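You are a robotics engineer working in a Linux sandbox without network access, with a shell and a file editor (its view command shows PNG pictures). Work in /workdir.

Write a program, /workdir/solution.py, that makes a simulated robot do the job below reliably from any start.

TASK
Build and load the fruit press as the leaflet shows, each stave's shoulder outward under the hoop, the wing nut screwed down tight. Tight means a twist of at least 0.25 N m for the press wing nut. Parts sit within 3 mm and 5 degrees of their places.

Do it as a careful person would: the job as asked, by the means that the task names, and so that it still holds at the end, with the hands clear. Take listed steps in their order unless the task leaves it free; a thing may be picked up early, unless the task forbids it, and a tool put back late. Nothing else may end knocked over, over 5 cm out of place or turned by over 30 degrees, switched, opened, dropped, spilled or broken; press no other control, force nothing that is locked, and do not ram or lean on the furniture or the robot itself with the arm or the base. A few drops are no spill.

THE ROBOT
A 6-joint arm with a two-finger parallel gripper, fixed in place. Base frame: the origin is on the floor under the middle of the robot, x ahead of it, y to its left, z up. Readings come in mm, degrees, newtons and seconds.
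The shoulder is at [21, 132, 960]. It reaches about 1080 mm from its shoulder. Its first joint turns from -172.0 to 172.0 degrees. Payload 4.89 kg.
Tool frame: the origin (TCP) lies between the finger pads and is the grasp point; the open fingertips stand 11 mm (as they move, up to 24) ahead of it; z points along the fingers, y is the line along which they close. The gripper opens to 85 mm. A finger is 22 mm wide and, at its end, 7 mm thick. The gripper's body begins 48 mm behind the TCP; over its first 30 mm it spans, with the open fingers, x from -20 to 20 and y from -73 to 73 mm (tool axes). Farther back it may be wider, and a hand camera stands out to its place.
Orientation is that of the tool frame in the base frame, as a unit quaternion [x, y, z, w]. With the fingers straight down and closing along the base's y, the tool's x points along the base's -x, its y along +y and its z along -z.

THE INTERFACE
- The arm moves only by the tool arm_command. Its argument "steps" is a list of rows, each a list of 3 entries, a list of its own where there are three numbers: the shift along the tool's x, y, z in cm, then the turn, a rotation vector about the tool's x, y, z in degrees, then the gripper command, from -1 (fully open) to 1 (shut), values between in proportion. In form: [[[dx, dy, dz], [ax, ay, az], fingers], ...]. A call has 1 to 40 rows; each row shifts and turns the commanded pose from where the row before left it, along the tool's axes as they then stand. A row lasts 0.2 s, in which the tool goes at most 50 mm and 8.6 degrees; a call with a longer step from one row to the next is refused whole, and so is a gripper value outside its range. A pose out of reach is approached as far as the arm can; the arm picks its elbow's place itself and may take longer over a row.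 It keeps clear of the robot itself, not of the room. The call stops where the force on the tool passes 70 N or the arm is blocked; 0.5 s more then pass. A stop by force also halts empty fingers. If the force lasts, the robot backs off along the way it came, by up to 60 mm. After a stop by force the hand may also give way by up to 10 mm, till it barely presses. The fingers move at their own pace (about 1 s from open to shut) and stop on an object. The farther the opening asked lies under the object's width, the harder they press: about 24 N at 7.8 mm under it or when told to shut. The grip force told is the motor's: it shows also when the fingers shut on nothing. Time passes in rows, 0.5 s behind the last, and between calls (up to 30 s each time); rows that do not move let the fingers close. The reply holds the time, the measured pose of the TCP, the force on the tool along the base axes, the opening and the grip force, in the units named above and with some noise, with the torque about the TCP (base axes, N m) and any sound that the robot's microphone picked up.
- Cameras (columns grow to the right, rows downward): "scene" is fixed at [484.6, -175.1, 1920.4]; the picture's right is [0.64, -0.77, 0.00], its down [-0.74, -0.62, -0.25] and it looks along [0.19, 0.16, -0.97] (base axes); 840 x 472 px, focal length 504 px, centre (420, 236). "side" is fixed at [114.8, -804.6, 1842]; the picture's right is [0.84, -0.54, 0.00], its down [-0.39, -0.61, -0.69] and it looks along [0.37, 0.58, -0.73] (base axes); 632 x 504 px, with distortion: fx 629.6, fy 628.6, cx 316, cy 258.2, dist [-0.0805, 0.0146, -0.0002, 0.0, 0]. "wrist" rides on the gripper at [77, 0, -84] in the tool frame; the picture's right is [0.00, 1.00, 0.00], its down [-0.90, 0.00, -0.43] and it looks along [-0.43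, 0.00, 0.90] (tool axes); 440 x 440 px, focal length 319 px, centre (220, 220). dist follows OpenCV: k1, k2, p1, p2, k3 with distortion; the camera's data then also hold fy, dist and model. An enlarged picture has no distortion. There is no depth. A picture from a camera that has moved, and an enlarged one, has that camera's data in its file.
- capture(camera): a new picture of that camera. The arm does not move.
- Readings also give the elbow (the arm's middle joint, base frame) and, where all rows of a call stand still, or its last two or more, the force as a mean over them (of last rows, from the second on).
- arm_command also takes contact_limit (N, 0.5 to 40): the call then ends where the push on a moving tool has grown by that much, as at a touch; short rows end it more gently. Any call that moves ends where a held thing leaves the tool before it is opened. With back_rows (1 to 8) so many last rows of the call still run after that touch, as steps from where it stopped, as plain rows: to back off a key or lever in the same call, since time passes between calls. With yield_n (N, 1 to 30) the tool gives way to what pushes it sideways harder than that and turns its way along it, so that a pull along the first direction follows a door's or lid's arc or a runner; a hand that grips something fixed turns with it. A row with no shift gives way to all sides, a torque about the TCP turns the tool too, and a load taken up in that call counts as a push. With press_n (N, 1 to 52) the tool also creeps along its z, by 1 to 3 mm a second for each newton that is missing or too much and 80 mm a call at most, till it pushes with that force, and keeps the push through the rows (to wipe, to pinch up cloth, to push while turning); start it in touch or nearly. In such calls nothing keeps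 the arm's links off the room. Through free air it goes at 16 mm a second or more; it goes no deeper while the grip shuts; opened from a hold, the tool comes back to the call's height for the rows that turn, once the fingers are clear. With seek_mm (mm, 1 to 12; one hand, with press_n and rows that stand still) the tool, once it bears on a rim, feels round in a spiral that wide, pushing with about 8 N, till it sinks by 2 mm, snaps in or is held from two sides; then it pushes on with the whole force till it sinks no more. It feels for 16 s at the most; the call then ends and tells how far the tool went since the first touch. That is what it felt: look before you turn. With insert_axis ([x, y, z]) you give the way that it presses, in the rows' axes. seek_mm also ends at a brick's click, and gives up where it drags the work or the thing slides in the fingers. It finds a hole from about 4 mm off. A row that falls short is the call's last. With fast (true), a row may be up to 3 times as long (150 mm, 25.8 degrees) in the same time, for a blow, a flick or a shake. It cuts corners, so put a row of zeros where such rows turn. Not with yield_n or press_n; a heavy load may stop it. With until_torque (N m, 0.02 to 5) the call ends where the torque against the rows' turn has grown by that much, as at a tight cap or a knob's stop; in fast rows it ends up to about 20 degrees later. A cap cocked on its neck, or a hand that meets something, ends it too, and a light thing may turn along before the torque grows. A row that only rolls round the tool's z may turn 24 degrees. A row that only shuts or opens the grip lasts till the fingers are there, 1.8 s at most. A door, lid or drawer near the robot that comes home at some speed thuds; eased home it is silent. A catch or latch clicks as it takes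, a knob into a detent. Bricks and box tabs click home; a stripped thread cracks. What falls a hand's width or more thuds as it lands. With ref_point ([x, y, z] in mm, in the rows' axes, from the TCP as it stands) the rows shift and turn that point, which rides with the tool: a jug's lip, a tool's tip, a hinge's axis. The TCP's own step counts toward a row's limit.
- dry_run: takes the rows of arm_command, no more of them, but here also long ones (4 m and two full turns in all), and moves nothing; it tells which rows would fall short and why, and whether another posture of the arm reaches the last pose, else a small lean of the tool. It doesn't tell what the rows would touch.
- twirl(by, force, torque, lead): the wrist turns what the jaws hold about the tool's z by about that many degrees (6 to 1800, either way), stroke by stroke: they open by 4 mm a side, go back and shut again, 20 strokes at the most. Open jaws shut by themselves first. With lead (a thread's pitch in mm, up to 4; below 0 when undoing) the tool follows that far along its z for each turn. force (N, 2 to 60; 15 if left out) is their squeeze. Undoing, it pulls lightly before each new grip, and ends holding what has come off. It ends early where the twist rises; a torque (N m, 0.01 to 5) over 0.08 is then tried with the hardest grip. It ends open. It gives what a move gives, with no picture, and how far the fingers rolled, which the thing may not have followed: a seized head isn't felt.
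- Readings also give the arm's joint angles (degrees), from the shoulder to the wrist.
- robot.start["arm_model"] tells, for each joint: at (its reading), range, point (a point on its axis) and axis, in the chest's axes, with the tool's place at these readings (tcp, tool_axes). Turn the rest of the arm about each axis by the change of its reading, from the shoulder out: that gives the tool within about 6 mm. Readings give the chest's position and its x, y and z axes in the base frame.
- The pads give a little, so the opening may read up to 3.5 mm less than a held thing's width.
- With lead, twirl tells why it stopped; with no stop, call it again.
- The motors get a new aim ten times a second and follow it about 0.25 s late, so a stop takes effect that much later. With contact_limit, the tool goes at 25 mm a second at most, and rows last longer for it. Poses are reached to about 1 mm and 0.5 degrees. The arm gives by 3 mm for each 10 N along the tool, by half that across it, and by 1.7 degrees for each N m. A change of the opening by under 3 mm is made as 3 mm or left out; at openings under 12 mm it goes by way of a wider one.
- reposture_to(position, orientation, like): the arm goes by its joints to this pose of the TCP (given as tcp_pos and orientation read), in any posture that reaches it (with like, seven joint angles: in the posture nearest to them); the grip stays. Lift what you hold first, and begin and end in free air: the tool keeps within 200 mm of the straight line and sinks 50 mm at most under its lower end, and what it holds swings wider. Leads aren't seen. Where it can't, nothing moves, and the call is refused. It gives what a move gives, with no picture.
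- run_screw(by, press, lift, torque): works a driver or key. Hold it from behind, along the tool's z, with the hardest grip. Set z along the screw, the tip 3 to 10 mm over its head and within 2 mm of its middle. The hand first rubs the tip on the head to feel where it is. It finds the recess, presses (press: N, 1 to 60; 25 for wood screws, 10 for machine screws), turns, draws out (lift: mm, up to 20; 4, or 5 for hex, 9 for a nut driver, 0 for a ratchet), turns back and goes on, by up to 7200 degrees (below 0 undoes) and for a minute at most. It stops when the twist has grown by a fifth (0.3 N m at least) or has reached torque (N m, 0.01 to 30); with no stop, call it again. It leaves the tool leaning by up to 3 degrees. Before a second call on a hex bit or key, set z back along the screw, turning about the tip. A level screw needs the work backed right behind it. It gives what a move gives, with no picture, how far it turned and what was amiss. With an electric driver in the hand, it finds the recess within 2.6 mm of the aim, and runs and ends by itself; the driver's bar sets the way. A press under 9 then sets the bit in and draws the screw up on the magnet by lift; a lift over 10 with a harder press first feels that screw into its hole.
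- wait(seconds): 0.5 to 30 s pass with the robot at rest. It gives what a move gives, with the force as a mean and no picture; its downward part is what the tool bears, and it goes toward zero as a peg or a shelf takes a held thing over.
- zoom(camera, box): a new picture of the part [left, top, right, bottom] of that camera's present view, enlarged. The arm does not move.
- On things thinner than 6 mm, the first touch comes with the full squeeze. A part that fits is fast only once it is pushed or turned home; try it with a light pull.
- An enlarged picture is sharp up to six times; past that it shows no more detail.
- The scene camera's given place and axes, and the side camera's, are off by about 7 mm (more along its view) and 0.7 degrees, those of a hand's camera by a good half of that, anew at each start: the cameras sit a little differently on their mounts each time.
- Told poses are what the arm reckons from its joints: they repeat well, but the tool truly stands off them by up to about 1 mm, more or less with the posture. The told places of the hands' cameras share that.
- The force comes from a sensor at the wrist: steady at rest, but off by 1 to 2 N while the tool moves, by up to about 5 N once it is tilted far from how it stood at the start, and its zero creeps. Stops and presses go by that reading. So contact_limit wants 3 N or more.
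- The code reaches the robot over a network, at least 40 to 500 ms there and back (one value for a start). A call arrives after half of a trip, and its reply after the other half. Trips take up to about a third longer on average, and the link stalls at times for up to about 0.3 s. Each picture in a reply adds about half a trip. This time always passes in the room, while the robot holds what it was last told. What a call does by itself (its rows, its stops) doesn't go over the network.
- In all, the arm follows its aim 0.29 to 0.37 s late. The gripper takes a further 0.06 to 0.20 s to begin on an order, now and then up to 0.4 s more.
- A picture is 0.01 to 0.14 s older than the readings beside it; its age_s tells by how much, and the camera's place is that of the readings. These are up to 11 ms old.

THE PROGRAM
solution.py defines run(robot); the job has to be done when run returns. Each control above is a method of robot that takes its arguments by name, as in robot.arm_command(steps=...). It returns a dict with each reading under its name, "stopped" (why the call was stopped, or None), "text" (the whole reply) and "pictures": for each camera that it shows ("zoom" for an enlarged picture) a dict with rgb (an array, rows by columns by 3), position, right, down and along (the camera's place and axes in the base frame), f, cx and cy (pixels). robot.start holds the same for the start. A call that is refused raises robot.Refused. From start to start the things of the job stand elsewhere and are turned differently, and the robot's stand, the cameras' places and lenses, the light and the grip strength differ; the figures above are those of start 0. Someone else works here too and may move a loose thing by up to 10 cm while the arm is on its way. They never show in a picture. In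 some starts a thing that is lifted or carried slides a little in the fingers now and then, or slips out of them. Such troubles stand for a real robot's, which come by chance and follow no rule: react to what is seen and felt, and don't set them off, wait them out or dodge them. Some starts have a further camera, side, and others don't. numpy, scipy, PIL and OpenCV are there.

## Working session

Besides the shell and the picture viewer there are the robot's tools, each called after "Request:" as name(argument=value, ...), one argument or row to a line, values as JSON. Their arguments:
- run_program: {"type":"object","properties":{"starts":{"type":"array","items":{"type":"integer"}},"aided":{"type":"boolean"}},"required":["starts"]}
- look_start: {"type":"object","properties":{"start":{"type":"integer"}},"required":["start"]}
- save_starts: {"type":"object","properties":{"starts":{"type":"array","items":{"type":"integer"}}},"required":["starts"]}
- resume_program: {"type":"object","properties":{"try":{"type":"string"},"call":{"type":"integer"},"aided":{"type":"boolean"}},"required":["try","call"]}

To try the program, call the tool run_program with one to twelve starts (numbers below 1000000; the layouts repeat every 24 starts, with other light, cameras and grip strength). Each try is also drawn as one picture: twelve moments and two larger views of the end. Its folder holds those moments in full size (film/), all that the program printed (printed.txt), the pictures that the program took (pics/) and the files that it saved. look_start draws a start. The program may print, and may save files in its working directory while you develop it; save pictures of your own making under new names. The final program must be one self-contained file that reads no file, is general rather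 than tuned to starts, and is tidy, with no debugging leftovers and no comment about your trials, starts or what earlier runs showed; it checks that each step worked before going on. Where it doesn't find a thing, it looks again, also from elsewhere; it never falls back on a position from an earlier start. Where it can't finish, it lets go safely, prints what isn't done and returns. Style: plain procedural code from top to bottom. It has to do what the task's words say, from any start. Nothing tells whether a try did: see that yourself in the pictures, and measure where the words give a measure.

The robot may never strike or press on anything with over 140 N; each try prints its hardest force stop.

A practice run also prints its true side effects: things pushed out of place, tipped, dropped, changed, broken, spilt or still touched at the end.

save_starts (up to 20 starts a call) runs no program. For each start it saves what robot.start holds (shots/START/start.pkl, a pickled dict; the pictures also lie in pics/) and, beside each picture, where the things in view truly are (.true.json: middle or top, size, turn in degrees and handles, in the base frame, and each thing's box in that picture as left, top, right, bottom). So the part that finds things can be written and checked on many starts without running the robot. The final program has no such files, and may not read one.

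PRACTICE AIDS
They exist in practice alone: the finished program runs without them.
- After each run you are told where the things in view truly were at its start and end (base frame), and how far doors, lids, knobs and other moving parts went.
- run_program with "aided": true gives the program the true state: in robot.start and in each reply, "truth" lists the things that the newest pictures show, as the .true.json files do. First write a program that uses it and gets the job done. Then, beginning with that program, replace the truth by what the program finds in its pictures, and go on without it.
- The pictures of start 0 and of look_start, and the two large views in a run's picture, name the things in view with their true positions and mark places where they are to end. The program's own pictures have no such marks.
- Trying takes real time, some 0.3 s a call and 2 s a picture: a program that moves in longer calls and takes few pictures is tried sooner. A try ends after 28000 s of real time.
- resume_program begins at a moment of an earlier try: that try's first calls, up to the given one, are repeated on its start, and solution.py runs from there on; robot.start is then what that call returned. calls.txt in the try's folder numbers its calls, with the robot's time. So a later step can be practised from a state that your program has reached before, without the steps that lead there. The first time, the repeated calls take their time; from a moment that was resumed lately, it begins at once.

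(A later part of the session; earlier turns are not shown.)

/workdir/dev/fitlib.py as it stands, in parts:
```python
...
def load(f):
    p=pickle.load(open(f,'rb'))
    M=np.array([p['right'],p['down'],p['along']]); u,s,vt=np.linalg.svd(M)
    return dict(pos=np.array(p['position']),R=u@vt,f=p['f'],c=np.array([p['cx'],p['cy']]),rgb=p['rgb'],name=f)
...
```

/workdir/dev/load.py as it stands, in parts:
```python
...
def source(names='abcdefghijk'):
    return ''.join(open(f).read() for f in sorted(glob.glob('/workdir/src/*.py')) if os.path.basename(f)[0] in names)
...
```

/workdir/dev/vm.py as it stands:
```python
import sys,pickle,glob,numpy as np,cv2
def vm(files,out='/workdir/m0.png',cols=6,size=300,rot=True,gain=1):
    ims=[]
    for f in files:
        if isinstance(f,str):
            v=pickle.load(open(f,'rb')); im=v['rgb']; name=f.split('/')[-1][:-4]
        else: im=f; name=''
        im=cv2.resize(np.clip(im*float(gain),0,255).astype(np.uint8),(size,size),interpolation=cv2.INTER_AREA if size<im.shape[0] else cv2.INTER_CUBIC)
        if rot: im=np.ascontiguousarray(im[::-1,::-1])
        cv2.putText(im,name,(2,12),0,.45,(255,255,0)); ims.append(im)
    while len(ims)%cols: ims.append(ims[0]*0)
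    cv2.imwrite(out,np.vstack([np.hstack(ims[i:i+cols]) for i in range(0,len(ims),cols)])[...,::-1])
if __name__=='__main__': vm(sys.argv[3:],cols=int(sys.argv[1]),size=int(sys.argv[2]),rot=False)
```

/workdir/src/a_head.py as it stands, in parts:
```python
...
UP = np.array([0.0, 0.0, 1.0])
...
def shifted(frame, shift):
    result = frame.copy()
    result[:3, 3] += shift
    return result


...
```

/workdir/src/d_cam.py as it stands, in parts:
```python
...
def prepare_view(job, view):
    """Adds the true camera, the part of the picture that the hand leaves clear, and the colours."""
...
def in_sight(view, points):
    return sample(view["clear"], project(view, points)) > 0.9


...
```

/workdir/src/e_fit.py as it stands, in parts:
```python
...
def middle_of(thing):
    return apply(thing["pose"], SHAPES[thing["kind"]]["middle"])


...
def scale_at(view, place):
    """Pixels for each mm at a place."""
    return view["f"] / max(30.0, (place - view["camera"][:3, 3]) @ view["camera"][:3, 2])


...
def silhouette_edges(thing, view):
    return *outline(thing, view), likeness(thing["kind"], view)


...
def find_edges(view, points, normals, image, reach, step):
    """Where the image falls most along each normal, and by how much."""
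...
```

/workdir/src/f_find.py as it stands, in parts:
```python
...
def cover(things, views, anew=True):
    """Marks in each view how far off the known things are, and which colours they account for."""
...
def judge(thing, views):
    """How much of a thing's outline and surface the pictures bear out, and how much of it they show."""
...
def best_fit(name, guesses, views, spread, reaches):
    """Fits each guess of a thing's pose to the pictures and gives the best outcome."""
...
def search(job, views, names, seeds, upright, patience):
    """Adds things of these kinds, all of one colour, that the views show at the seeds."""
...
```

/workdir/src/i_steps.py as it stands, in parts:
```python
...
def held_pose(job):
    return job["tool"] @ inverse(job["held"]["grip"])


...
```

```bash
cd /workdir && cat src/b_shapes.py src/d_cam.py src/e_fit.py; cat dev/tail.py; cat dev/rs.py dev/x_res.py; cat build.sh
```

```text
# ---------------------------------------------------------------- shapes

def prism(outline, *heights):
    return np.array([(x, y, z) for z in heights for x, y in outline], float)


def oblong(left, right, half):
    return [(x, y) for x in (left, right) for y in (-half, half)]


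def arc(radius, first=0.0, last=360.0, count=25, middle=0.0):
    return [(middle + radius * direction(angle)[0], radius * direction(angle)[1])
            for angle in np.linspace(first, last, count)]


def half_moon(radius, gap, middle, *heights):
    """A disc's part beyond a chord; the origin lies that middle's way from the disc's centre."""
    angle = np.degrees(np.arccos(gap / radius))
    return prism(arc(radius, -angle, angle, 13, -middle), *heights)


def ball(radius, middle):
    return np.vstack([prism(arc(radius * direction(angle)[0], count=13), radius * direction(angle)[1])
                      for angle in range(-75, 76, 30)]) + middle


def surface_points(pieces, spacing):
    points = []
    for piece in pieces:
        for a, b, c in piece[ConvexHull(piece).simplices]:
            count = int(np.ceil(max(norm([b - a, c - b, a - c])) / spacing))
            i, j = np.triu_indices(count + 1)
            points.append(a + np.outer(i, b - a) / count + np.outer(count - j, c - a) / count)
    points = np.vstack(pieces + points)
    return points[np.unique(np.round(points / (0.7 * spacing)), axis=0, return_index=True)[1]]


def outside(planes, points):
    """About how far points lie outside the convex pieces with these faces; below zero within them."""
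    return np.min([(points @ plane[:, :3].T + plane[:, 3]).max(1) for plane in planes], axis=0)


def shape(colour, count, pieces, turns=(), spacing=4.0):
    """A kind of thing: convex pieces that stand on z = 0, and the turns that leave it looking the same."""
    corners = np.vstack(pieces)
    middle = (corners.min(0) + corners.max(0)) / 2
    surface = surface_points(pieces, spacing)
    chance = np.random.default_rng(0)
    cloud = chance.uniform(corners.min(0) - 10, corners.max(0) + 10, (6000, 3))
    planes = [ConvexHull(piece).equations for piece in pieces]
    depth = outside(planes, cloud)
    return {"colour": colour, "count": count, "pieces": pieces, "corners": corners, "middle": middle,
            "radius": norm(corners - middle).max(), "surface": surface, "planes": planes,
            "inner": cloud[depth < 0][:50], "shell": cloud[(depth > 4) & (depth < 10) & (cloud[:, 2] > 0)][:70],
            "twins": [pose(middle, *turn) @ pose(-middle) for turn in ((0, 0, 0), *turns)]}


FLIP = [(0, 0, 180)]
TONGUE = oblong(-6.7, 1.4, 14.8) + [(2.7, -7.5), (3.1, 0), (2.7, 7.5)]
SHAPES = {
    "base": shape("red", 1, [prism(arc(95, count=49), 28, 52), prism(arc(80.5, count=11), 52, 58),
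                             prism(oblong(-122, -121, 8.5) + oblong(-91, -90, 16.5), 33, 42)]
                  + [apply(pose(yaw=angle), piece) for angle in (0, 120, 240)
                     for piece in (prism(oblong(70, 114, 12), 0, 7), prism(oblong(66, 86, 10), 7, 28))],
                  spacing=5),
    "spindle": shape("steel", 1, [prism(arc(7, count=13), 0, SPINDLE_TOP)], spacing=3),
    "leaflet": shape("white", 1, [np.vstack([prism(oblong(0, 8, 210), 0), prism(oblong(160, 168, 210), 248)])],
                     spacing=8),
    "rack": shape("brown", 1, [prism(oblong(-53, 53, 116), 0, 24)], spacing=5),
    "pulp bundle": shape("pale", 2, [np.vstack([half_moon(47.3, 10.3, 29.5, 0, 60),
                                                half_moon(50, 9, 29.5, 8, 52)])], FLIP),
    "board": shape("pale", 2, [half_moon(53, 8.6, 31, 1, 13)], FLIP),
    "stave": shape("oak", 10, [
        np.vstack([prism(oblong(-5.3, 5.3, 13.4), 0), prism(oblong(-6.7, 6.7, 14.8), 1, SHOULDER)]),
        np.vstack([prism(TONGUE, SHOULDER, 95.6), prism(oblong(-6.7, -3, 14.8), 103.0)])]),
    "hoop": shape("dark", 1, [prism(arc(68.4, angle, angle + 15, 2) + arc(72.4, angle, angle + 15, 2), 0, 18)
                              for angle in range(0, 360, 15)]
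                  + [prism(oblong(71 * side, 94 * side, 7), 0, 18) for side in (-1, 1)], FLIP),
    "block": shape("brown", 4, [prism(oblong(-38.6, 38.6, 10.7), 0.3, 21.7)], [(0, 0, 90), (0, 0, 180), (0, 0, 270)]),
    "wing nut": shape("red", 1, [prism(arc(30), 0, 7.5), prism(arc(18.1), 7.5, 36),
                                 ball(9.3, (-54, 0, 27.5)), ball(9.3, (54, 0, 27.5))]
                      + [np.vstack([prism(arc(6, count=13, middle=22), 0),
                                    prism(arc(6, count=13, middle=27.5), end)])[:, ::-1] for end in (-54, 54)]),
}


def base_edges():
    """Points on the edges of the base's bright top faces, each with the way that leads off its face."""
    edges = [(89.5 * way + 52 * UP, -way) for way in map(direction, range(0, 360, 4))]
    for angle in range(18, 360, 36):
        out, along = direction(angle), direction(angle + 90)
        for apothem, side, spread in ((76.6, 1, 1.5), (71.3, -1, 1), (56.7, 1, 1), (52.4, -1, 1)):
            edges += [(apothem * out + spread * step * along + 58 * UP, side * out) for step in range(-12, 13, 4)]
        edges += [(step * out + 15.25 * side * along + 58 * UP, -side * along)
                  for step in range(60, 70, 3) for side in (-1, 1)]
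    edges += [(np.array([step * end, 5.5 * side, 50]), np.array([0, side, 0]))
              for step in range(15, 46, 3) for end in (-1, 1) for side in (-1, 1)]
    edges += [(5 * way + (FLOOR_OVER_TABLE + SPINDLE_TOP) * UP, way) for way in map(direction, range(0, 360, 10))]
    return np.array(edges).transpose(1, 0, 2)


BASE_EDGES = base_edges()


def hand_boxes(width):
    """The gripper and its camera at an opening, as the low and high corners of boxes in the tool frame."""
    tip, half = fingertip(width), width / 2
    finger = [((-11, half, tip - 38), (11, half + 7, tip)),
              ((-11, half + 7, tip - 38), (11, half + 14, tip - 12)),
              ((-14, half, -48), (14, min(half + 32, 74), tip - 35)),
              ((-19.5, half - 4, -48), (19.5, half + 16, tip - 39))]
    other = [((x, -far, z), (wide, -near, deep)) for (x, near, z), (wide, far, deep) in finger]
    body = [((-20, -62 - width / 7, -84), (20, 62 + width / 7, -48)), ((-39, -39, -200), (39, 39, -80)),
            ((-58, -18, -115), (-37, 18, -77)), ((37, -14, -115), (102, 14, -76))]
    return np.array(finger + other + body, float)


def box_corners(box):
    return np.array(list(itertools.product(*box.T)))


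# ---------------------------------------------------------------- pictures

def take_view(job, target=None, radius=None):
    """A wrist picture; with a target, one that is enlarged to show that radius round it."""
    if target is None:
        picture = job["robot"].capture(camera="wrist")["pictures"]["wrist"]
    else:
        seen = CAMERA_AXES @ (apply(inverse(job["tool"]), target) - CAMERA_PLACE)
        half = int(np.clip(radius * CAMERA_FOCAL / seen[2], 40, CAMERA_SIZE / 2 - 10))
        middle = np.clip(CAMERA_SIZE / 2 + CAMERA_FOCAL * seen[:2] / seen[2], half, CAMERA_SIZE - half)
        box = [int(value) + side * half for side in (-1, 1) for value in middle]
        picture = job["robot"].zoom(camera="wrist", box=box)["pictures"]["zoom"]
    axes = np.transpose([picture["right"], picture["down"], picture["along"]])
    view = {"told": job["frame"] @ pose_from(Rotation.from_matrix(axes), picture["position"]),
            "f": picture["f"], "centre": np.array([picture["cx"], picture["cy"]]) - 0.5,
            "rgb": picture["rgb"], "tool": job["tool"], "width": job["width"]}
    return prepare_view(job, view)


def log_colours(rgb):
    red, green, blue = np.log(cv2.GaussianBlur(rgb.astype(np.float32), (0, 0), 0.8) + 3).transpose(2, 0, 1)
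    return np.dstack([red - green, blue - green, green])


def prepare_view(job, view):
    """Adds the true camera, the part of the picture that the hand leaves clear, and the colours."""
    view["camera"] = nudged(view["told"], job["mount"])
    boxes = [box_corners(box) for box in hand_boxes(view["width"])[:8]]
    for box in boxes:
        box[:, 1] = np.copysign(np.maximum(abs(box[:, 1]), view["width"] / 2), box[:, 1].sum())
    boxes = [apply(view["tool"], box) for box in boxes]
    view["clear"] = 1 - cv2.dilate(hull_mask(view, boxes), np.ones((9, 9))).astype(np.float32)
    tints = log_colours(view["rgb"])
    view["brightness"] = tints[..., 2] + 0.6 * tints[..., 0]
    tints[..., :2] -= job["cast"]
    table = tints[..., 2][(norm(tints[..., :2]) < 0.03) & (view["clear"] > 0) & (tints[..., 2] > 4)]
    tints[..., 2] -= np.percentile(table, 55) if len(table) > 4000 else 5.0
    tints[..., :2] += np.maximum(tints[..., :1] - 0.6, 0) * np.float32([-1, 0.2])
    a, b, level = tints.transpose(2, 0, 1)
    costs = {}
    for name, samples in COLOURS.items():
        cost = np.min([(a - red) ** 2 + (b - blue) ** 2 + 0.16 * (level - level.clip(low, high)) ** 2
                       for red, blue, low, high in samples], axis=0)
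        costs[name] = cv2.morphologyEx(cost, cv2.MORPH_CLOSE, np.ones((5, 5))) if name in ("pale", "brown") else cost
    least = np.min(list(costs.values()), axis=0)
    odds = {name: np.exp((least - cost) / 0.005) for name, cost in costs.items()}
    view["colours"] = {name: value / sum(odds.values()) for name, value in odds.items()}
    view["tints"], view["likeness"] = tints * np.float32([1, 1, 0.25]), {}
    return view


def hull_mask(view, pieces):
    mask = np.zeros(view["rgb"].shape[:2], np.uint8)
    for piece in pieces:
        hull = cv2.convexHull(project(view, piece).clip(-9000, 9000).astype(np.float32))
        cv2.fillConvexPoly(mask, np.round(hull * 16).astype(np.int32), 1, shift=4)
    return mask


def project(view, points):
    seen = (points - view["camera"][:3, 3]) @ view["camera"][:3, :3]
    return view["centre"] + view["f"] * seen[..., :2] / np.maximum(seen[..., 2:], 1.0)


def in_sight(view, points):
    return sample(view["clear"], project(view, points)) > 0.9


def sample(image, pixels):
    """The image's values at a list or a table of pixel places."""
    if not len(pixels):
        return np.zeros(pixels.shape[:-1] + image.shape[2:])
    values = cv2.remap(image, pixels.reshape(len(pixels), -1, 2).astype(np.float32), None, cv2.INTER_LINEAR)
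    return values.reshape(pixels.shape[:-1] + image.shape[2:])


# ---------------------------------------------------------------- fitting shapes to pictures

def middle_of(thing):
    return apply(thing["pose"], SHAPES[thing["kind"]]["middle"])


def points_of(thing):
    return apply(thing["pose"], SHAPES[thing["kind"]]["surface"])


def pieces_of(thing):
    return [apply(thing["pose"], piece) for piece in SHAPES[thing["kind"]]["pieces"]]


def stands(thing):
    return thing["pose"][2, 2] > 0.99


def score_of(thing):
    return thing["score"]


def scale_at(view, place):
    """Pixels for each mm at a place."""
    return view["f"] / max(30.0, (place - view["camera"][:3, 3]) @ view["camera"][:3, 2])


def outline(thing, view):
    """Points along a thing's silhouette, and the outward direction in the picture at each."""
    pieces, points, normals = pieces_of(thing), [], []
    for piece in pieces:
        pixels = project(view, piece)
        order = cv2.convexHull(pixels.astype(np.float32), returnPoints=False)[:, 0]
        onward = np.append(order[1:], order[0])
        sides = pixels[onward] - pixels[order]
        lengths = norm(sides)
        ends = np.cumsum(lengths)
        marks = np.arange(2.0, ends[-1], max(3.0, ends[-1] / 120))
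        index = np.searchsorted(ends, marks)
        share = ((ends[index] - marks) / lengths[index])[:, None]
        points.append(share * piece[order[index]] + (1 - share) * piece[onward[index]])
        normals.append(sides[index, ::-1] * (1, -1) / lengths[index, None])
    points, normals = np.vstack(points), np.vstack(normals)
    outer = sample(hull_mask(view, pieces), project(view, points) + 2.5 * normals) == 0
    return points[outer], normals[outer]


def kindred(colour, view):
    """How well each pixel suits a colour, or one that it may take on in strong light or in shade."""
    return sum(view["colours"][other] for other in (WOODS if colour in WOODS else [colour]))


def likeness(name, view):
    """An image of the tints, and of how well each pixel suits a kind of thing."""
    colour = SHAPES[name]["colour"]
    if colour not in view["likeness"]:
        suits = cv2.dilate(2 * kindred(colour, view) + view["colours"][colour], np.ones((3, 3)))
        view["likeness"][colour] = np.dstack([view["tints"], suits])
    return view["likeness"][colour]


def silhouette_edges(thing, view):
    return *outline(thing, view), likeness(thing["kind"], view)


def top_edges(thing, view):
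    """The base's top faces, which are told from what lies round them by their brightness."""
    points, ways = apply(thing["pose"], BASE_EDGES[0]), BASE_EDGES[1] @ thing["pose"][:3, :3].T
    pixels = project(view, points)
    normals = (project(view, points + np.cross(UP, ways)) - pixels)[:, ::-1] * (-1, 1)
    normals *= np.sign(np.sum((project(view, points + ways) - pixels) * normals, axis=1))[:, None]
    return points, normals / norm(normals)[:, None], view["brightness"]


def find_edges(view, points, normals, image, reach, step):
    """Where the image falls most along each normal, and by how much."""
    offsets = np.arange(-reach - step, reach + step + 0.1, 0.5)
    lines = project(view, points)[:, None] + normals[:, None] * offsets[:, None]
    profile = np.cumsum(sample(image, lines), axis=1)
    span = int(2 * step)
    inner = (profile[:, span:-span] - profile[:, :-2 * span]) / span
    outer = (profile[:, 2 * span:] - profile[:, span:-span]) / span
    falls = inner - outer if image.ndim == 2 else inner[..., 3] * norm((inner - outer)[..., :3])
    offsets = offsets[span:-span] + 0.25
    best = np.argmax(falls * (1 - 0.3 * (offsets / reach) ** 2), axis=1)
    found = project(view, points) + normals * offsets[best][:, None]
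    clear = np.minimum(*(sample(view["clear"], found + side * step * normals) for side in (-1, 1))) > 0.9
    return found, np.where(clear & (best > 0) & (best < len(offsets) - 1), falls[np.arange(len(best)), best], 0)


def fit(thing, views, spread, reaches, edges=silhouette_edges, mount=None, about=None):
    """Moves a thing's pose till its edges lie on those in the pictures.

    spread tells how far it may move along and round the axes of about; reaches, how far off edges are
    sought in each round. With mount, the camera's error is fitted too, and returned.
    """
    about = pose(middle_of(thing)) if about is None else about
    start = inverse(about) @ thing["pose"]
    spread = np.r_[spread, MOUNT_SPREAD if mount is not None else []]
    change = np.r_[np.zeros(6), mount if mount is not None else []]
    for reach in reaches:
        found = []
        for view in views:
            points, normals, image = edges(thing, view)
            scale = scale_at(view, middle_of(thing))
            pixels, falls = find_edges(view, points, normals, image, max(1.5, reach * scale), max(2.0, scale))
            keep = falls > 0.15
            found.append((view, points[keep], normals[keep] / scale, pixels[keep], np.minimum(falls[keep], 0.5)))
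        weight = np.concatenate([entry[-1] for entry in found])
        back = inverse(thing["pose"])

        def gaps(values):
            shift = nudged(about, values[:6]) @ start @ back
            for view in views if mount is not None else []:
                view["camera"] = nudged(view["told"], values[6:])
            return np.concatenate([np.sum((project(view, apply(shift, points)) - pixels) * normals, axis=1)
                                   for view, points, normals, pixels, _ in found])

        slopes = np.array([gaps(change + 0.01 * unit) for unit in np.eye(len(change))])
        now = gaps(change)
        slopes, step = (slopes - now) / 0.01, np.zeros(len(change))
        for _ in range(5):
            trust = weight / (1 + ((now + step @ slopes) / (0.25 * reach + 0.15)) ** 2) / (0.2 * reach) ** 2
            step = -np.linalg.solve((slopes * trust) @ slopes.T + np.diag(spread ** -2.0),
                                    (slopes * trust) @ now + change / spread ** 2)
        change += step
        gaps(change)
        thing["pose"] = nudged(about, change[:6]) @ start
    return change[6:]


# ======================= development wrapper =======================
import pickle as _pk, time as _time, copy as _copy
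np.set_printoptions(suppress=True, precision=1, linewidth=200); import warnings; warnings.simplefilter("ignore", UserWarning)
_P = {'depth': 0}
class _Proxy:
    def __init__(s, robot): s._r = robot; s.start = robot.start; s.Refused = robot.Refused; s.n = 0; s.t = 0; s.truth = robot.start.get('truth'); s.log = open('calls.log', 'w')
    def __getattr__(s, name):
        def call(**kw):
            r = getattr(s._r, name)(**kw); s.n += 1; s.t = r.get('time_s') or s.t
            if 'truth' in r: s.truth = r['truth']
            known = ('text','truth','pictures','stopped','chest axes','chest position','elbow','joint angles','orientation','time_s','tcp_pos','ft_force','wrist_torque','grip_width','finger_force',"joints allow a turn about the tool's z of",'taken')
            a = {k: (len(v) if k == 'steps' else v) for k, v in kw.items()}
            st = (r.get('stopped') or '').replace('the force on the tool changed by as much as was asked', 'TOUCH').replace("; the commanded pose now lies on the row's line, as far along as the tool got", '')
            ex = {k: v for k, v in r.items() if k not in known and k != 'mean force' and 'times; it has' not in k and not k.startswith('stopped in')} or ''
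            s.log.write('#%d %s %s t%s p%s F%s T%s w%s/%s %s %s\n' % (s.n, name[:4], a, r.get('time_s'), r.get('tcp_pos'), r.get('ft_force'), r.get('wrist_torque'), r.get('grip_width'), r.get('finger_force'), st, ex)); s.log.flush()
            if ex or (st and 'TOUCH' not in st and 'torque grew' not in st): _log('!!', st, ex, r.get('tcp_pos'), 'w', r.get('grip_width'))
            return r
        return call
def _log(*a):
    if 'p' in _P: _P['f'].write('#%d t%d ' % (_P['p'].n, _P['p'].t) + ' '.join(str(x) for x in a) + '\n'); _P['f'].flush()
def _e(T): return '%s%s' % (T[:3, 3], Rotation.from_matrix(T[:3, :3]).as_euler('ZYX', degrees=True))
def _t(t): return t and '%s %s s%.2f f%.2f v%.1f' % (t['kind'], _e(t['pose']), t.get('score', -1), t.get('fill', -1), t.get('sights', -1))
def _state(job): return _copy.deepcopy({k: v for k, v in job.items() if k != 'robot'})
def _wrap(name, after):
    f = globals().get(name)
    if not f: return
    def g(job, *a, **k):
        before = _copy.deepcopy(job['held']) if isinstance(job, dict) and 'held' in job else None
        n = len(job.get('things', [])); t0 = _time.process_time()
        r = f(job, *a, **k); _P['dt'] = _time.process_time() - t0; after(job, r, before, *a); return r
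    globals()[name] = g
def _view(job, v, b, *a):
    p = _P['p']; v['n'] = p.n
    _pk.dump({**{k: v[k] for k in ('told','camera','f','rgb','tool','width','centre','n')}, 'truth': p.truth, 'job': {k: x for k, x in _state(job).items() if k != 'bare' or 'bare' not in _P}}, open('v%04d.pkl' % p.n, 'wb'))
    if 'bare' in job: _P['bare'] = 1
_wrap('take_view', _view)
_wrap('calibrate', lambda job, r, b, base: _log('calibrate', r, _t(base), job['mount'], 'frame', round(heading(job['frame'][:3, 0]), 1)))
_wrap('survey', lambda job, r, b, *a: _log('survey %.0fs' % _P['dt'], 'short', short_of(job, SHAPES), ' '.join('%s%d' % (t['kind'][:2], 100 * t.get('score', 0)) for t in job['things'] if 'place' not in t)))
_wrap('inspect', lambda job, r, b, place, *a: _log('inspect %.0fs' % _P['dt'], place[:2].round(), [v['n'] for v in r], ' '.join('%s%d' % (t['kind'][:2], 100 * t.get('score', 0)) for t in sorted(job['things'], key=lambda t: norm(middle_of(t) - place)) if is_loose(t) and norm(middle_of(t) - place) < 170), 'short', short_of(job, SHAPES)))
def _plan(p): return 'grip %s w%.0f o%.0f c%.1f -> %s' % (_e(p['grip']), p['width'], p['opening'], p['total'], p['goal'].get('place', (0, _e(p['goal']['pose'])))[1])
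_wrap('take', lambda job, r, b, t, p: _log('TAKE', r, _t(t), _plan(p), 'w', job['width']))
def _held(job, r, b, *a):
    d = b['grip'] @ inverse(job['held']['grip']); k = SHAPES[b['kind']]
    tr = [dict(t, centre=apply(job['frame'], t['centre'])) for t in _P['p'].truth or []]
    tr = [t for t in tr if norm(t['centre'] - apply(held_pose(job), k['middle'])) < 20]
    big = norm(d[:3, 3]) > 2 or norm(turn_between(np.eye(4), d)) > 2 
    _log('  held', b['kind'][:2], _e(d), 'w', job['width'], 'err', *(tr and (apply(inverse(held_pose(job)), tr[0]['centre']) - k['middle'], tr[0]['tilt'], round(np.degrees(np.arccos(min(1, held_pose(job)[2, 2]))))) or ()), 'SLID' if big else '')
_wrap('measure_held', _held)
_wrap('lower', lambda job, r, b, goal, *a: _log('  lower', r, job['held'] and (inverse(goal) @ held_pose(job))[:3, 3]))
_wrap('carry', lambda job, r, b, *a: _log('  carry', r, '%.1fs' % _P['dt'], job['tool'][:3, 3].round()))
_wrap('make_way', lambda job, r, b, *a: _log('make_way %.0fs' % _P['dt'], _t(r[0]), bool(r[1])))
_wrap('work_on', lambda job, r, b, step, t: step not in steps_to_do(job) and (_log('STEP', step, True), _pk.dump(_state(job), open('state_%04d.pkl' % _P['p'].n, 'wb'))))
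_bf = best_fit
def best_fit(*a):
    r = _bf(*a); _P['fits'] = (_P.get('fits', []) + [r])[-2:]; return r
def _chk(job, r, b, t, v):
    f = max([x for x in _P['fits'] if x['kind'] == t['kind']], key=score_of); _P['fits'] = []
    _log('  CHECK', 'place' in t, _t(dict(f, pose=inverse(t['goal']) @ f['pose'])))
_pv = press_views
def press_views(*a):
    _P['fits'] = []; return _pv(*a)
_wrap('in_place', _chk)
_wrap('tighten', lambda job, r, b: _log('  tighten', r, job['tool'][2, 3].round(1), job['twist']))
_wrap('stroke', lambda job, r, b: _P['f'].write('[%.1f %.2f]' % (job['tool'][2, 3], job['twist'])))
for _n in ('start_nut', 'screw_down', 'look_for_fallen', 'check_press', 'put_aside', 'drag', 'let_tip'):
    _wrap(_n, lambda job, r, b, *a, _n=_n: _log(' ', _n, r if not isinstance(r, dict) else _t(r), *[_t(x) for x in a if isinstance(x, dict) and 'kind' in x and 'pose' in x]))
_run = run
def run(robot):
    _P['f'] = open('log.txt', 'w'); _P['p'] = _Proxy(robot)
    try: (globals().get('_test') or _run)(_P['p'])
    finally: _log('END cpu %.0f' % _time.process_time())
def _resume(robot, run, n):
    import glob
    d = glob.glob('/workdir/runs/%s*' % run)[0]
    job = _pk.load(open(d + '/v%04d.pkl' % n, 'rb'))['job']; job['robot'] = robot
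    for f in sorted(glob.glob(d + '/v*.pkl')):
        if 'bare' in job: break
        job.update({k: v for k, v in _pk.load(open(f, 'rb'))['job'].items() if k == 'bare'})
    job.setdefault('tight', False); job['arm'].setdefault('front', -heading(job.get('frame', np.eye(4))[0, :3])); job.setdefault('frame', np.eye(4))
    return job
RUN = ('023_start32', 314); UNTIL = 2
exec(open('/workdir/dev/rs.py').read())
def _test(robot):
    job = _resume(robot, *RUN)
    for s in list(STEPS)[UNTIL:]: del STEPS[s]
    build(job)
#!/bin/bash
cd /workdir; if [ "$1" = final ]; then cat src/*.py > solution.py; else cat src/*.py dev/tail.py $@ > solution.py; fi
python -c "import ast;ast.parse(open('solution.py').read())" && python -m pyflakes solution.py 2>/dev/null; wc -l solution.py
```

```bash
cd /workdir && ./lf 046_start56 | cut -c1-260 | tail -40; cat lf lg; cat dev/ed.py; cat dev/t21.py; cat dev/mock.py | head -80
```

```text
== 046_start56
#47 survey 11s  le73 ra77 pu93 bo89 bo90 pu89 st89 st95 st92 st91 st92 st88 st90 st96 st95 st94 bl91 bl86 bl90 bl88 wi53 ho55
#353 TAKE False block [624.2 -453.3 740.6][111.5 -0. 0.] s0.91
#436 lower False [0.5 0.5 12.6]
#440 lower False [-0.1 0.5 12.8]
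#444 lower False [0.5 -0.1 11.4]
#448 lower False [-0.7 0.3 12.2]
#450 held wi [-4.3 -0. -0.9][-0. 13.3 -0.] w 36.0 err SLID
#!/bin/bash
# troubles only
for r in "$@"; do echo "== $r"; /workdir/lg $r 'CHECK False|TAKE F|make|STEP.*False|!!|fallen|aside|drag|SLID|nut False|tighten|surv|lower F|carry F' 170 | sed -e 's/^\[.*\]#/#/' -e 's/; the commanded pose.*measured one//' -e 's/ grip \[.*//' -e 's/ ba[0-9]* sp0//'; done
#!/bin/bash
# compact log view: lg RUN [grep pattern]
sed -e 's/  */ /g' -e 's/\[ /[/g' -e 's/ \]/]/g' -e 's/short \[\]//' -e 's/ f-*[01]\.[0-9]* v-*[0-9.]*//g' -e 's/array//g' -e 's/ t[0-9]* / /' /workdir/runs/$1*/log.txt | grep -E "${2:-.}" | cut -c1-${3:-190}
def sub(f,a,b):
    f='/workdir/'+f; s=open(f).read(); assert s.count(a)==1,(f,a,s.count(a)); open(f,'w').write(s.replace(a,b))
def fn(f,name,new):
    """replace a top-level function"""
    import re
    f='/workdir/'+f; s=open(f).read(); a=s.index('def %s('%name); m=re.search(r'\n\n\n(?=\S)|\Z',s[a:]); b=a+m.start()
    open(f,'w').write(s[:a]+new.strip('\n')+(s[b:] or '\n'))
# in-hand judge over logged runs
from load import *
exec(source()); G=globals(); import re, collections
R=collections.defaultdict(list)
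for d in sorted(sum((glob.glob('/workdir/runs/%s*'%a) for a in sys.argv[1:]),[])):
    for line in open(d+'/log.txt'):
        m=re.search(r'#(\d+) t\d+ +held (\w\w) (.*)',line)
        if not m: continue
        v=pickle.load(open(d+'/v%04d.pkl'%int(m[1]),'rb')); job=v['job']; prepare_view(job,v)
        t={'kind':job['held']['kind'],'pose':held_pose(job)}; cover([],[v]); judge(t,[v])
        points, normals, image = silhouette_edges(t, v); sc=scale_at(v,middle_of(t))
        ends = (abs(normals[:, 1]) > 0.4) & in_sight(v, points)
        f=find_edges(v,points[ends],normals[ends],image,3*sc,max(2,.6*sc))[1]
        R[m[2]].append((round(float(np.mean(np.minimum(f/.15,1))),2),round(t['score'],2),round(t['fill'],2),d[-2:]+'#'+m[1]+('S' if 'SLID' in m[3] else '')))
for k,r in R.items():
    r.sort(); print(k,len(r),'median',np.median([x[:3] for x in r],axis=0)); print('   ','; '.join('%.2f %.2f %.2f %s'%x for x in r[:13]))
    r.sort(key=lambda x:x[2]); print('  f ','; '.join('%.2f %.2f %.2f %s'%x for x in r[:9]))
# planning-only dry test on saved layouts
from load import *
exec(source()); G=globals()
S={}
def move(job,path,step=45.0,turn=8.0,**o):
    stops=[job['aim']]
    for g in path:
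        a=stops[-1]; n=int(np.ceil(max(norm(g[:3,3]-a[:3,3])/step,norm(turn_between(a,g))/turn,1)))
        stops+=[blend(a,g,(k+1)/n) for k in range(n)]
    S['rows']+=len(stops)
    pts=obstacles(job,*S.get('ign',[])); w=job['width'] if job['held'] else job['opening']
    for a,b in zip(stops,stops[1:]):
        if not reachable(job['arm'],b,0): S['warn'].append('unreach %s %s'%(S['ph'],b[:3,3].round()))
        if abs(posture(job['arm'],a)['roll']-posture(job['arm'],b)['roll'])>60: S['warn'].append('rolljump %s'%S['ph'])
        for f in (blend(a,b,.5),b):
            c=clearance(job,f,w,around(pts,f[:3,3],450),job['held']); S['gap'][S['ph']]=min(S['gap'].get(S['ph'],99),c)
            if c<0.3 and S['ph']=='carry': S['warn'].append((job['held']['kind'],round(c,1),len(stops),[i for i,x in enumerate(stops) if x is b][0],(a[:3,3]-job['press'][:3,3]).round(),(b[:3,3]-job['press'][:3,3]).round(),round(norm(turn_between(a,b)))))
            if job['held'] and S['ph']=='carry':
                S['hs'].append(apply(f@inverse(job['held']['grip']),SHAPES[job['held']['kind']]['corners'])[:,2].min()-job['table'])
    job['aim']=job['tool']=stops[-1]; return True
def set_grip(job,o): job['opening']=o; job['width']=o or S['w']
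def study(job,t):
    S['ph']='look'
    for side in (-50,50): look_from(job,middle_of(t),side,280)
    return True
def take(job,thing,plan):
    tool=plan['tool']; job['opening']=plan['opening']; S['ph']='go'
    travel(job,column(job,tool,[80])[0]); job['width']=plan['opening']; S['ph']='down'; S['ign']=[thing]
    move(job,column(job,tool,(55,35))+[tool],step=20); S['w']=plan['width']; set_grip(job,0); S['ign']=[]
    job['held']=dict(plan,moves=thing.get('moves',0)+1); forget(job,thing)
    S['log'].append('%s%s'%(thing['kind'][:2],'' if 'place' in plan['goal'] else '*ASIDE*')); return True
_carry=carry
def carry(job,goal):
    S['ph']='carry'; S['hs']=[]; t=time.time(); n=S['rows']; S['tr']=0
    r=_carry(job,goal); h=np.array(S['hs']); S['log'][-1]+='(%d/%d r%d g%.0f%s)'%(np.median(h),h.max(),S['rows']-n,S['gap'].pop('carry'),' TRAVEL' if S['tr'] else ''); S['ph']='set'; return r
_travel=travel
def travel(job,g): S['tr']=1; return _travel(job,g)
def measure_held(job,*a): pass
def lower(job,goal,entry): job['aim']=job['tool']=goal@job['held']['grip']; return True
_lg=let_go
def let_go(job):
    S['ph']='leave'; r=_lg(job); return r
def check_place(job,t):
    S['ph']='look'
    if t['kind']!='stave':
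        for side in (-50,50): look_from(job,middle_of(t),side,270)
def check_press(job):
    S['ph']='look'
    for side in (-140,-45,45,140): look_from(job,apply(job['press'],70*UP),side,270)
    return True
def start_nut(job): return True
def screw_down(job):
    job['held']=None; return True
def survey(job,*a): S['log'].append('SURVEY')
st=pickle.load(open('/workdir/runs/015_start26/state_0144.pkl','rb'))
for s in [int(a) for a in sys.argv[1:]]:
    job=pickle.load(open('job%d.pkl'%s,'rb')); t0=time.time()
    job['things']=[t for t in job['things'] if t['pose'][2,2]>.99]
    job.update(arm=dict(st['arm'],front=0.),held=None,opening=85,width=85,press=job['base']@pose(42*UP)); job['aim']=job['tool']=tool_pose((600,0,1200))
    S.update(rows=0,warn=[],gap={},log=[])
    build(job); res=steps_to_do(job)
    print(s,res,'%.0fs'%(time.time()-t0),'rows',S['rows'],{k:round(float(v),1) for k,v in S['gap'].items()},S['warn'][:4],'\n   ',' '.join(S['log']),flush=True)
```

```bash
cd /workdir && ./lg 046_start56 '' 230 | tail -32; ./lg 046_start57 '' 230 | head -40
```

```text
#367 lower True [-0.7 0.1 0.3]
#373 CHECK True block [0.4 0.2 -1.3][0.1 -0.2 -0.6] s0.72
#373 STEP the lower blocks True
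#377 inspect 0s [711. -451.] [375, 377] bl92 
#382 TAKE True block [711. -450.6 740.6][106.9 -0. -0.] s0.93 grip [-22. 0. 35.2][0. 0. 180.] w22 o44 c6.0 -> 1 w 22.0
#385 carry True 0.9s [782. -121. 927.]
#386 held bl [-0. 0. 0.][-0. 0. -0.] w 22.0 err 
#388 lower True [-0.7 0.4 0.3]
#394 CHECK True block [0.3 0.9 -1.][0.1 0. 1.] s0.88
#398 inspect 0s [913. -148.] [396, 398] bl71 
#403 TAKE True block [913.3 -147.9 740.6][-14. 0. -0.] s0.72 grip [28. 0. 35.2][-180. 0. -180.] w22 o44 c6.0 -> 0 w 22.0
#405 carry True 1.7s [789. -80. 928.]
#406 held bl [0. 0. 0.][-0. 0. 0.] w 22.0 err 
#408 lower True [0. 0.2 0.]
#414 CHECK True block [0.1 0. -1.3][-0.3 0. 0.3] s0.89
#414 STEP the upper blocks True
#422 inspect 1s [661. -230.] [416, 418, 420, 422] wi75 
#426 inspect 0s [667. -225.] [424, 426] wi86 
#431 TAKE True wing nut [666.8 -225.1 740.6][43.2 -0. -0.] s0.87 grip [0. 0. 34.1][180. 0. 180.] w36 o58 c2.7 -> 0 w 36.0
#433 carry True 0.6s [760. -101. 965.]
#434 held wi [-0. -0. 0.][0. 0. -0.] w 36.0 err 
#436 lower False [0.5 0.5 12.6]
#438 held wi [0. 0. -0.][-0. 0. -0.] w 36.0 err 
#440 lower False [-0.1 0.5 12.8]
#442 held wi [0. 0. -0.][-0. 0. -0.] w 36.0 err 
#444 lower False [0.5 -0.1 11.4]
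#446 held wi [0. -0. 0.][0. 0. -0.] w 36.0 err 
#448 lower False [-0.7 0.3 12.2]
#450 held wi [-4.3 -0. -0.9][-0. 13.3 -0.] w 36.0 err SLID
#452 lower True [-0.4 -1.6 -0.8]
[946.1 0.06]#455 start_nut True
#460 END cpu 70
#23 calibrate True base [760. -49.3 739.9][0. 0. 0.] s0.61 [-1.8 -6.5 2. -0.2 -0.1 -0.5] frame 0.0
#47 survey 11s  ba61 sp0 le78 ra82 pu93 pu87 bo93 bo88 st88 st89 st91 st85 st84 st91 st89 st83 st89 st93 bl87 bl85 bl90 bl86 wi90 ho63
#51 inspect 0s [629. 90.] [49, 51] pu92 pu94 st88 st93 
#56 TAKE True pulp bundle [628.4 89.7 739.9][-7.2 0. -0.] s0.93 grip [-0.3 -25. 67.3][90. -15. 180.] w40 o62 c5.6 -> 0 w 40.0
#58 carry True 0.8s [786. -20. 877.]
#59 held pu [0. -0. 0.][0. 0. -0.] w 40.0 err 
#61 lower True [-0.4 -0.9 -0.2]
#67 CHECK True pulp bundle [0. -0.7 0.1][-0.6 0.6 0.3] s0.93
#71 inspect 0s [621. 190.] [69, 71] pu81 bo93 st84 
#76 TAKE True pulp bundle [621. 190. 739.9][-85. 0. -0.] s0.82 grip [-0.3 25. 67.3][-90. -15. -180.] w40 o62 c6.8 -> 1 w 36.8
#78 carry True 0.5s [785. -79. 877.]
#79 held pu [0. 0. 0.][0. 0. -0.] w 36.8 err 
#81 lower False [-0.2 0.5 17.7]
#83 held pu [0. -0. 0.][0. 0. -0.] w 36.4 err 
#85 lower False [0.3 0.2 17.7]
#87 held pu [0. 0. 0.][-0. 0. 0.] w 36.4 err 
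#89 lower False [-0.4 -0.2 17.8]
#91 held pu [-0. -0. -0.][-0. 0. 0.] w 36.4 err 
#93 lower False [0.2 0.2 17.9]
#95 held pu [0. -0. -0.][0. 0. 0.] w 36.4 err 
#97 lower False [0.6 0. 17.6]
#99 held pu [0. -0. -0.][-0. 0. -0.] w 36.4 err 
#101 lower False [-0.3 0.5 17.6]
#104 carry True 0.6s [684. 206. 819.]
#105 held pu [0. 0. 0.][0. 0. 0.] w 36.4 err 
#107 lower True [-0. 0.7 2.2]
#109 put_aside pulp bundle [685. 181.4 742.][-0.1 0.1 0.3] s0.50
#113 inspect 1s [685. 181.] [111, 113] pu90 bo81 st93 
#118 TAKE True pulp bundle [687.5 239.3 739.][0.5 1.4 -1.5] s0.90 grip [-0.3 25. 67.3][-90. -15. 180.] w40 o62 c7.2 -> 1 w 39.6
#120 carry True 0.5s [786. -79. 877.]
#121 held pu [0. 0. -0.][0. 0. 0.] w 39.6 err 
#123 lower True [-0.2 0.3 -0.6]
#129 CHECK True pulp bundle [1.6 0.1 0.3][-1. -0.5 0.] s0.91
#129 STEP the pulp bundles True
#133 inspect 0s [642. 299.] [131, 133] bo93 st95 bo97 
#138 TAKE True board [641.8 299.6 739.9][-68.9 0. 0.] s0.94 grip [-0.7 -24.9 25.8][-90. 15. 180.] w43 o65 c6.8 -> 1 w 43.2
#140 carry True 0.6s [735. -80. 881.]
#141 held bo [-0. 0. -0.][-0. 0. -0.] w 43.2 err 
#143 lower True [-0.5 -0.1 0.2]
#149 CHECK True board [-0.6 -0.1 -0.8][-0.1 0.6 0.1] s0.81
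```

```bash
cd /workdir/dev && cat load.py; ls ../runs | tr '\n' ' '; cat > t22.py <<'EOF'
# criteria for "held thing is as expected", with synthetic wrong poses
from load import *
exec(source()); G=globals(); import re, collections
R=collections.defaultdict(list)
def crit(t,v):
    t=dict(t); judge(t,[v])
    points, normals, image = silhouette_edges(t, v); sc=scale_at(v,middle_of(t)); s=in_sight(v,points)
    f=find_edges(v,points[s],normals[s],image,3*sc,max(2,.6*sc))[1]
    e=abs(normals[s][:,1])>.4; m=np.minimum(f/.15,1)
    b=best_fit(t['kind'],[t['pose']],[v],(2,2,2,2,2,3),(3,2,1))
    return [m.mean() if len(m) else 1,m[e].mean() if e.any() else 1,t['score'],t['fill'],b['score'],t['sights']]
for d in sorted(sum((glob.glob('/workdir/runs/%s*'%a) for a in sys.argv[1:]),[])):
    for line in open(d+'/log.txt'):
        m=re.search(r'#(\d+) t\d+ +held (\w\w) (.*)',line)
        if not m or 'SLID' in m[3]: continue
        v=pickle.load(open(d+'/v%04d.pkl'%int(m[1]),'rb')); job=v['job']; prepare_view(job,v); cover([],[v])
        t={'kind':job['held']['kind'],'pose':held_pose(job)}; tag=d[-2:]+'#'+m[1]
        R[m[2],'ok'].append((crit(t,v),tag))
        al=np.cross(job['tool'][:3,1],UP)
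        if m[2] in ('pu','bo','bl'):
            for s in (-25,-12,12,25): R[m[2],'s%d'%s].append((crit(dict(t,pose=shifted(t['pose'],s*al)),v),tag))
print('all ends score fill fit sights')
for k,r in sorted(R.items()):
    a=np.array([x[0] for x in r]); print(k,len(r),*[np.percentile(a,p,axis=0).round(2) for p in ((0,10,50) if k[1]=='ok' else (50,90,100))])
    if k[1]=='ok':
        r.sort(key=lambda x:x[0][4]); print('     ','; '.join('%s %s'%(np.round(x[0],2),x[1]) for x in r[:9]))
EOF
python - <<'EOF'
import re
s=open('/workdir/dev/t22.py').read().replace("R=coll","np.set_printoptions(precision=2,suppress=True,linewidth=200)\nR=coll"); open('/workdir/dev/t22.py','w').write(s)
EOF
time python t22.py 046
```

```text
import sys,glob,pickle,os,time
import numpy as np
np.set_printoptions(suppress=True,precision=2,linewidth=170)
sys.path.insert(0,'/workdir/dev')
from vm import vm
def source(names='abcdefghijk'):
    return ''.join(open(f).read() for f in sorted(glob.glob('/workdir/src/*.py')) if os.path.basename(f)[0] in names)
def views(d): return [dict(pickle.load(open(f,'rb')),name=f) for f in sorted(glob.glob(str(d)+'/v*.pkl'))]
import cv2
def truth_things(V,G):
    T={}
    for v in V:
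        for t in v['truth'] or []: T[(t['name'],tuple(t['centre']))]=t
    o=[]
    for t in T.values():
        k={'oak stave':'stave','pulp bundle':'pulp bundle','half-moon board':'board','press block':'block'}[t['name']]
        o.append({'kind':k,'pose':G['pose']((t['centre'][0],t['centre'][1],t['foot_top_z'][0]),t['yaw'])})
    return o
def overlay(v,things,G,k=2,gain=1.2):
    im=cv2.resize(np.clip(v['rgb']*gain,0,255).astype(np.uint8),None,fx=k,fy=k,interpolation=cv2.INTER_CUBIC)
    for t in things:
        if np.abs(G['project'](v,G['middle_of'](t))-220).max()>400: continue
        P,N=G['outline'](t,v)
        for u in G['project'](v,P): cv2.circle(im,tuple(np.round(((u+.5)*k-.5)*16).astype(int).tolist()),14,(0,255,0),-1,cv2.LINE_AA,4)
    return im
PAL={'table':(128,128,128),'dark':(0,0,0),'white':(255,255,255),'red':(255,0,0),'pale':(255,255,120),'oak':(0,200,0),'brown':(0,80,255)}
def labels(v):
    im=sum(v['colours'][k][...,None]*np.array(c) for k,c in PAL.items())
    return (im*(.4+.6*v['clear'][...,None])+(1-v['clear'][...,None])*np.array([60,0,60])).clip(0,255).astype(np.uint8)
def start(s,G):
    cal=pickle.load(open('/workdir/dev/cal.pkl','rb')); V=views('/workdir/data/%d'%s)
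    X=np.vstack([G['log_colours'](v['rgb'])[60:280].reshape(-1,3)[::7,:2] for v in V[5:10]]); w=np.median(X,0)
    for r in(.1,.05,.03): w=np.median(X[np.linalg.norm(X-w,axis=1)<r],0)
    job={'mount':cal[s][0],'cast':w,'base':cal[s][1],'table':cal[s][1][2,3]}
    for v in V: G['prepare_view'](job,v)
    return job,V
def rect(v,G,o,ex,ey,xr,yr,res,grid=10,gain=1.2):
    xs=np.arange(xr[0],xr[1],res); ys=np.arange(yr[1],yr[0],-res); X,Y=np.meshgrid(xs,ys)
    P=np.array(o,float)+X[...,None]*np.array(ex,float)+Y[...,None]*np.array(ey,float)
    u=G['project'](v,P).astype(np.float32)
    im=cv2.remap(v['rgb'],u[...,0],u[...,1],cv2.INTER_CUBIC)
    im=np.clip(im*float(gain),0,255).astype(np.uint8); ov=im.copy()
    for x in np.arange(np.ceil(xr[0]/grid)*grid,xr[1],grid):
        i=int(round((x-xr[0])/res)); cv2.line(ov,(i,0),(i,9999),(0,255,0),1); cv2.putText(im,'%g'%x,(i+1,12),0,.35,(255,255,0))
    for y in np.arange(np.ceil(yr[0]/grid)*grid,yr[1],grid):
        i=int(round((yr[1]-y)/res)); cv2.line(ov,(0,i),(9999,i),(0,255,0),1); cv2.putText(im,'%g'%y,(1,i-2),0,.35,(255,255,0))
    return cv2.addWeighted(im,.8,ov,.2,0)
def show(ims,cols=9,out='/workdir/m0.png'):
    rows=[ims[i:i+cols] for i in range(0,len(ims),cols)]; o=[]
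    for r in rows:
        h=max(i.shape[0] for i in r); o.append(np.hstack([np.pad(i,((0,h-i.shape[0]),(0,4),(0,0))) for i in r]))
    w=max(i.shape[1] for i in o)
    cv2.imwrite(out,np.vstack([np.pad(i,((0,4),(0,w-i.shape[1]),(0,0))) for i in o])[...,::-1])
def old_views(d,names,G,tool_from=True):
    o={}
    for n in names:
        p=pickle.load(open('/workdir/runs/%s/%s.pkl'%(d,n),'rb')); v=G['make_view'](p,None,85)
        v['tool']=v['told']@np.linalg.inv(G['camera_pose'](np.eye(4))); o[n]=v
    return o
002_start0 003_start0 004_start0 005_start0 006_start0 007_start0 008_start25 008_start26 008_start27 008_start28 008_start29 008_start30 009_start25 010_start24 010_start26 010_start27 010_start28 010_start29 010_start30 010_start31 010_start32 010_start33 010_start34 010_start35 011_start25 012_start25 013_start25 014_start25 015_start24 015_start26 015_start27 016_start24 016_start27 017_start26 017_start29 018_start26 018_start28 018_start29 019_start26 020_start26 021_start30 021_start31 022_start30 022_start31 023_start32 023_start33 023_start34 024_start30 025_start30 026_start30 027_start30 028_start30 029_start31 030_start32 031_start12 031_start13 031_start14 031_start15 032_start14 034_start38 035_start38 036_start38 037_start49 037_start50 037_start51 037_start52 037_start53 037_start54 038_start53 039_start53 040_start53 041_start53 042_start52 043_start52 044_start52 045_start52 046_start55 046_start56 046_start57 046_start58 046_start59 046_start60 046_start61 046_start63 all ends score fill fit sights
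('bl', 'ok') 32 [0.84 0.85 0.41 0.75 0.66 0.64] [0.85 0.95 0.53 0.92 0.72 0.65] [0.98 1.   0.66 0.97 0.85 0.67]
      [0.85 0.95 0.61 0.82 0.66 0.68] 55#366; [0.85 1.   0.52 0.95 0.7  0.68] 55#346; [0.94 0.99 0.65 0.86 0.72 0.7 ] 56#365; [0.84 1.   0.41 0.94 0.72 0.69] 63#371; [0.86 1.   0.6  0.97 0.73 0.7 ] 59#373; [0.9  0.99 0.63 0.75 0.73 0.68] 60#370; [0.92 1.   0.57 0.93 0.74 0.7 ] 59#397; [0.84 0.9  0.72 0.92 0.76 0.69] 60#395; [0.93 1.   0.66 0.93 0.78 0.68] 60#416
('bl', 's-12') 32 [0.87 0.57 0.56 0.94 0.6  0.67] [0.96 0.83 0.68 0.96 0.7  0.76] [0.98 0.99 0.71 0.97 0.77 0.76]
('bl', 's-25') 32 [0.86 0.66 0.59 0.92 0.66 0.61] [0.98 0.92 0.69 0.96 0.75 0.67] [0.99 0.96 0.74 0.97 0.83 0.69]
('bl', 's12') 32 [0.63 0.39 0.42 0.92 0.5  0.64] [0.75 0.6  0.51 0.95 0.58 0.66] [0.81 0.73 0.56 0.96 0.61 0.68]
('bl', 's25') 32 [0.54 0.48 0.35 0.8  0.39 0.63] [0.71 0.81 0.44 0.9  0.52 0.71] [0.78 0.88 0.55 0.91 0.59 0.74]
('bo', 'ok') 18 [0.83 0.9  0.33 0.75 0.82 0.66] [0.93 0.95 0.39 0.76 0.85 0.77] [0.96 0.98 0.49 0.82 0.9  0.78]
      [0.94 0.94 0.38 0.84 0.82 0.78] 60#138; [0.96 0.97 0.39 0.81 0.84 0.78] 56#120; [0.95 0.96 0.39 0.84 0.86 0.78] 57#141; [0.91 0.9  0.48 0.83 0.86 0.78] 63#162; [0.95 0.97 0.51 0.78 0.86 0.77] 57#161; [0.94 0.98 0.33 0.75 0.87 0.78] 58#120; [0.98 0.96 0.41 0.79 0.88 0.78] 59#99; [0.97 1.   0.85 0.85 0.89 0.79] 55#99; [0.96 1.   0.58 0.85 0.9  0.66] 63#107
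('bo', 's-12') 18 [0.55 0.25 0.29 0.72 0.49 0.76] [0.73 0.68 0.35 0.78 0.6  0.83] [0.79 0.74 0.36 0.81 0.65 0.83]
('bo', 's-25') 18 [0.64 0.5  0.32 0.69 0.41 0.75] [0.69 0.68 0.39 0.78 0.47 0.76] [0.71 0.7  0.42 0.8  0.5  0.77]
('bo', 's12') 18 [0.48 0.32 0.28 0.74 0.36 0.81] [0.6  0.58 0.36 0.81 0.42 0.88] [0.67 0.69 0.42 0.89 0.47 0.88]
('bo', 's25') 18 [0.44 0.28 0.2  0.59 0.25 0.74] [0.53 0.34 0.27 0.76 0.32 0.86] [0.55 0.45 0.35 0.92 0.39 0.87]
('ho', 'ok') 8 [0.87 0.87 0.41 0.51 0.56 0.02] [0.88 0.88 0.51 0.51 0.57 0.02] [0.97 0.97 0.66 0.7  0.7  0.14]
      [0.96 0.96 0.56 0.86 0.56 0.02] 58#351; [0.87 0.87 0.56 0.51 0.57 0.14] 57#462; [0.88 0.88 0.68 0.56 0.65 0.13] 56#310; [0.98 0.98 0.69 0.52 0.69 0.15] 55#326; [0.98 0.98 0.64 0.64 0.72 0.14] 60#330; [1.   1.   0.41 0.89 0.89 0.02] 61#381; [0.97 0.97 0.92 0.77 0.94 0.14] 59#353; [0.98 0.99 0.95 0.76 0.94 0.15] 63#351
('pu', 'ok') 23 [0.13 0.24 0.02 0.44 0.06 0.73] [0.54 0.5  0.09 0.45 0.24 0.74] [0.94 0.98 0.57 0.86 0.9  0.81]
      [0.13 0.24 0.02 0.44 0.06 0.74] 57#105; [0.54 0.49 0.09 0.45 0.22 0.74] 57#83; [0.53 0.48 0.09 0.47 0.23 0.74] 57#79; [0.57 0.57 0.09 0.46 0.24 0.74] 57#95; [0.58 0.58 0.15 0.45 0.24 0.74] 57#99; [0.55 0.55 0.11 0.46 0.26 0.73] 57#87; [0.61 0.57 0.12 0.45 0.29 0.74] 57#91; [0.86 0.86 0.57 0.94 0.76 0.83] 56#79; [0.89 0.98 0.64 0.93 0.87 0.82] 63#79
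('pu', 's-12') 23 [0.49 0.3  0.18 0.73 0.38 0.82] [0.58 0.44 0.34 0.86 0.58 0.83] [0.59 0.49 0.36 0.88 0.69 0.86]
('pu', 's-25') 23 [0.51 0.33 0.21 0.58 0.27 0.7 ] [0.59 0.46 0.32 0.72 0.35 0.76] [0.63 0.49 0.38 0.75 0.4  0.77]
('pu', 's12') 23 [0.48 0.29 0.22 0.83 0.35 0.72] [0.52 0.42 0.33 0.93 0.4  0.88] [0.58 0.48 0.36 0.95 0.44 0.88]
('pu', 's25') 23 [0.43 0.2  0.19 0.72 0.28 0.56] [0.54 0.53 0.29 0.9  0.38 0.88] [0.64 0.65 0.31 0.93 0.48 0.88]
('st', 'ok') 91 [0.79 0.63 0.51 0.84 0.78 0.16] [0.94 0.95 0.76 0.96 0.91 0.49] [0.97 1.   0.89 0.97 0.96 0.51]
      [0.85 1.   0.61 0.84 0.78 0.16] 63#214; [0.79 0.63 0.51 0.96 0.79 0.64] 56#252; [0.93 1.   0.79 0.87 0.8  0.22] 58#278; [0.91 1.   0.7  0.98 0.83 0.53] 57#234; [0.9  1.   0.8  0.97 0.85 0.51] 57#250; [0.99 0.98 0.85 0.98 0.89 0.64] 59#256; [0.96 1.   0.76 0.97 0.91 0.51] 60#174; [0.94 0.95 0.9  0.97 0.91 0.51] 59#171; [0.98 1.   0.89 0.97 0.91 0.52] 57#282
('wi', 'ok') 11 [0.31 0.34 0.1  0.75 0.23 0.73] [0.32 0.37 0.1  0.75 0.23 0.74] [0.97 0.99 0.54 0.97 0.84 0.79]
      [0.33 0.39 0.12 0.75 0.23 0.8 ] 56#434; [0.32 0.37 0.1  0.75 0.23 0.8 ] 56#442; [0.33 0.38 0.12 0.75 0.24 0.8 ] 56#438; [0.31 0.34 0.1  0.75 0.25 0.8 ] 56#446; [0.97 0.99 0.58 0.98 0.83 0.79] 63#452; [0.96 0.98 0.49 0.98 0.84 0.73] 57#563; [0.98 1.   0.59 0.98 0.85 0.74] 60#436; [0.97 1.   0.56 0.98 0.86 0.79] 61#483; [0.98 1.   0.6  0.97 0.87 0.78] 55#428
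real	0m8.180s
user	0m7.618s
sys	0m0.791s
```

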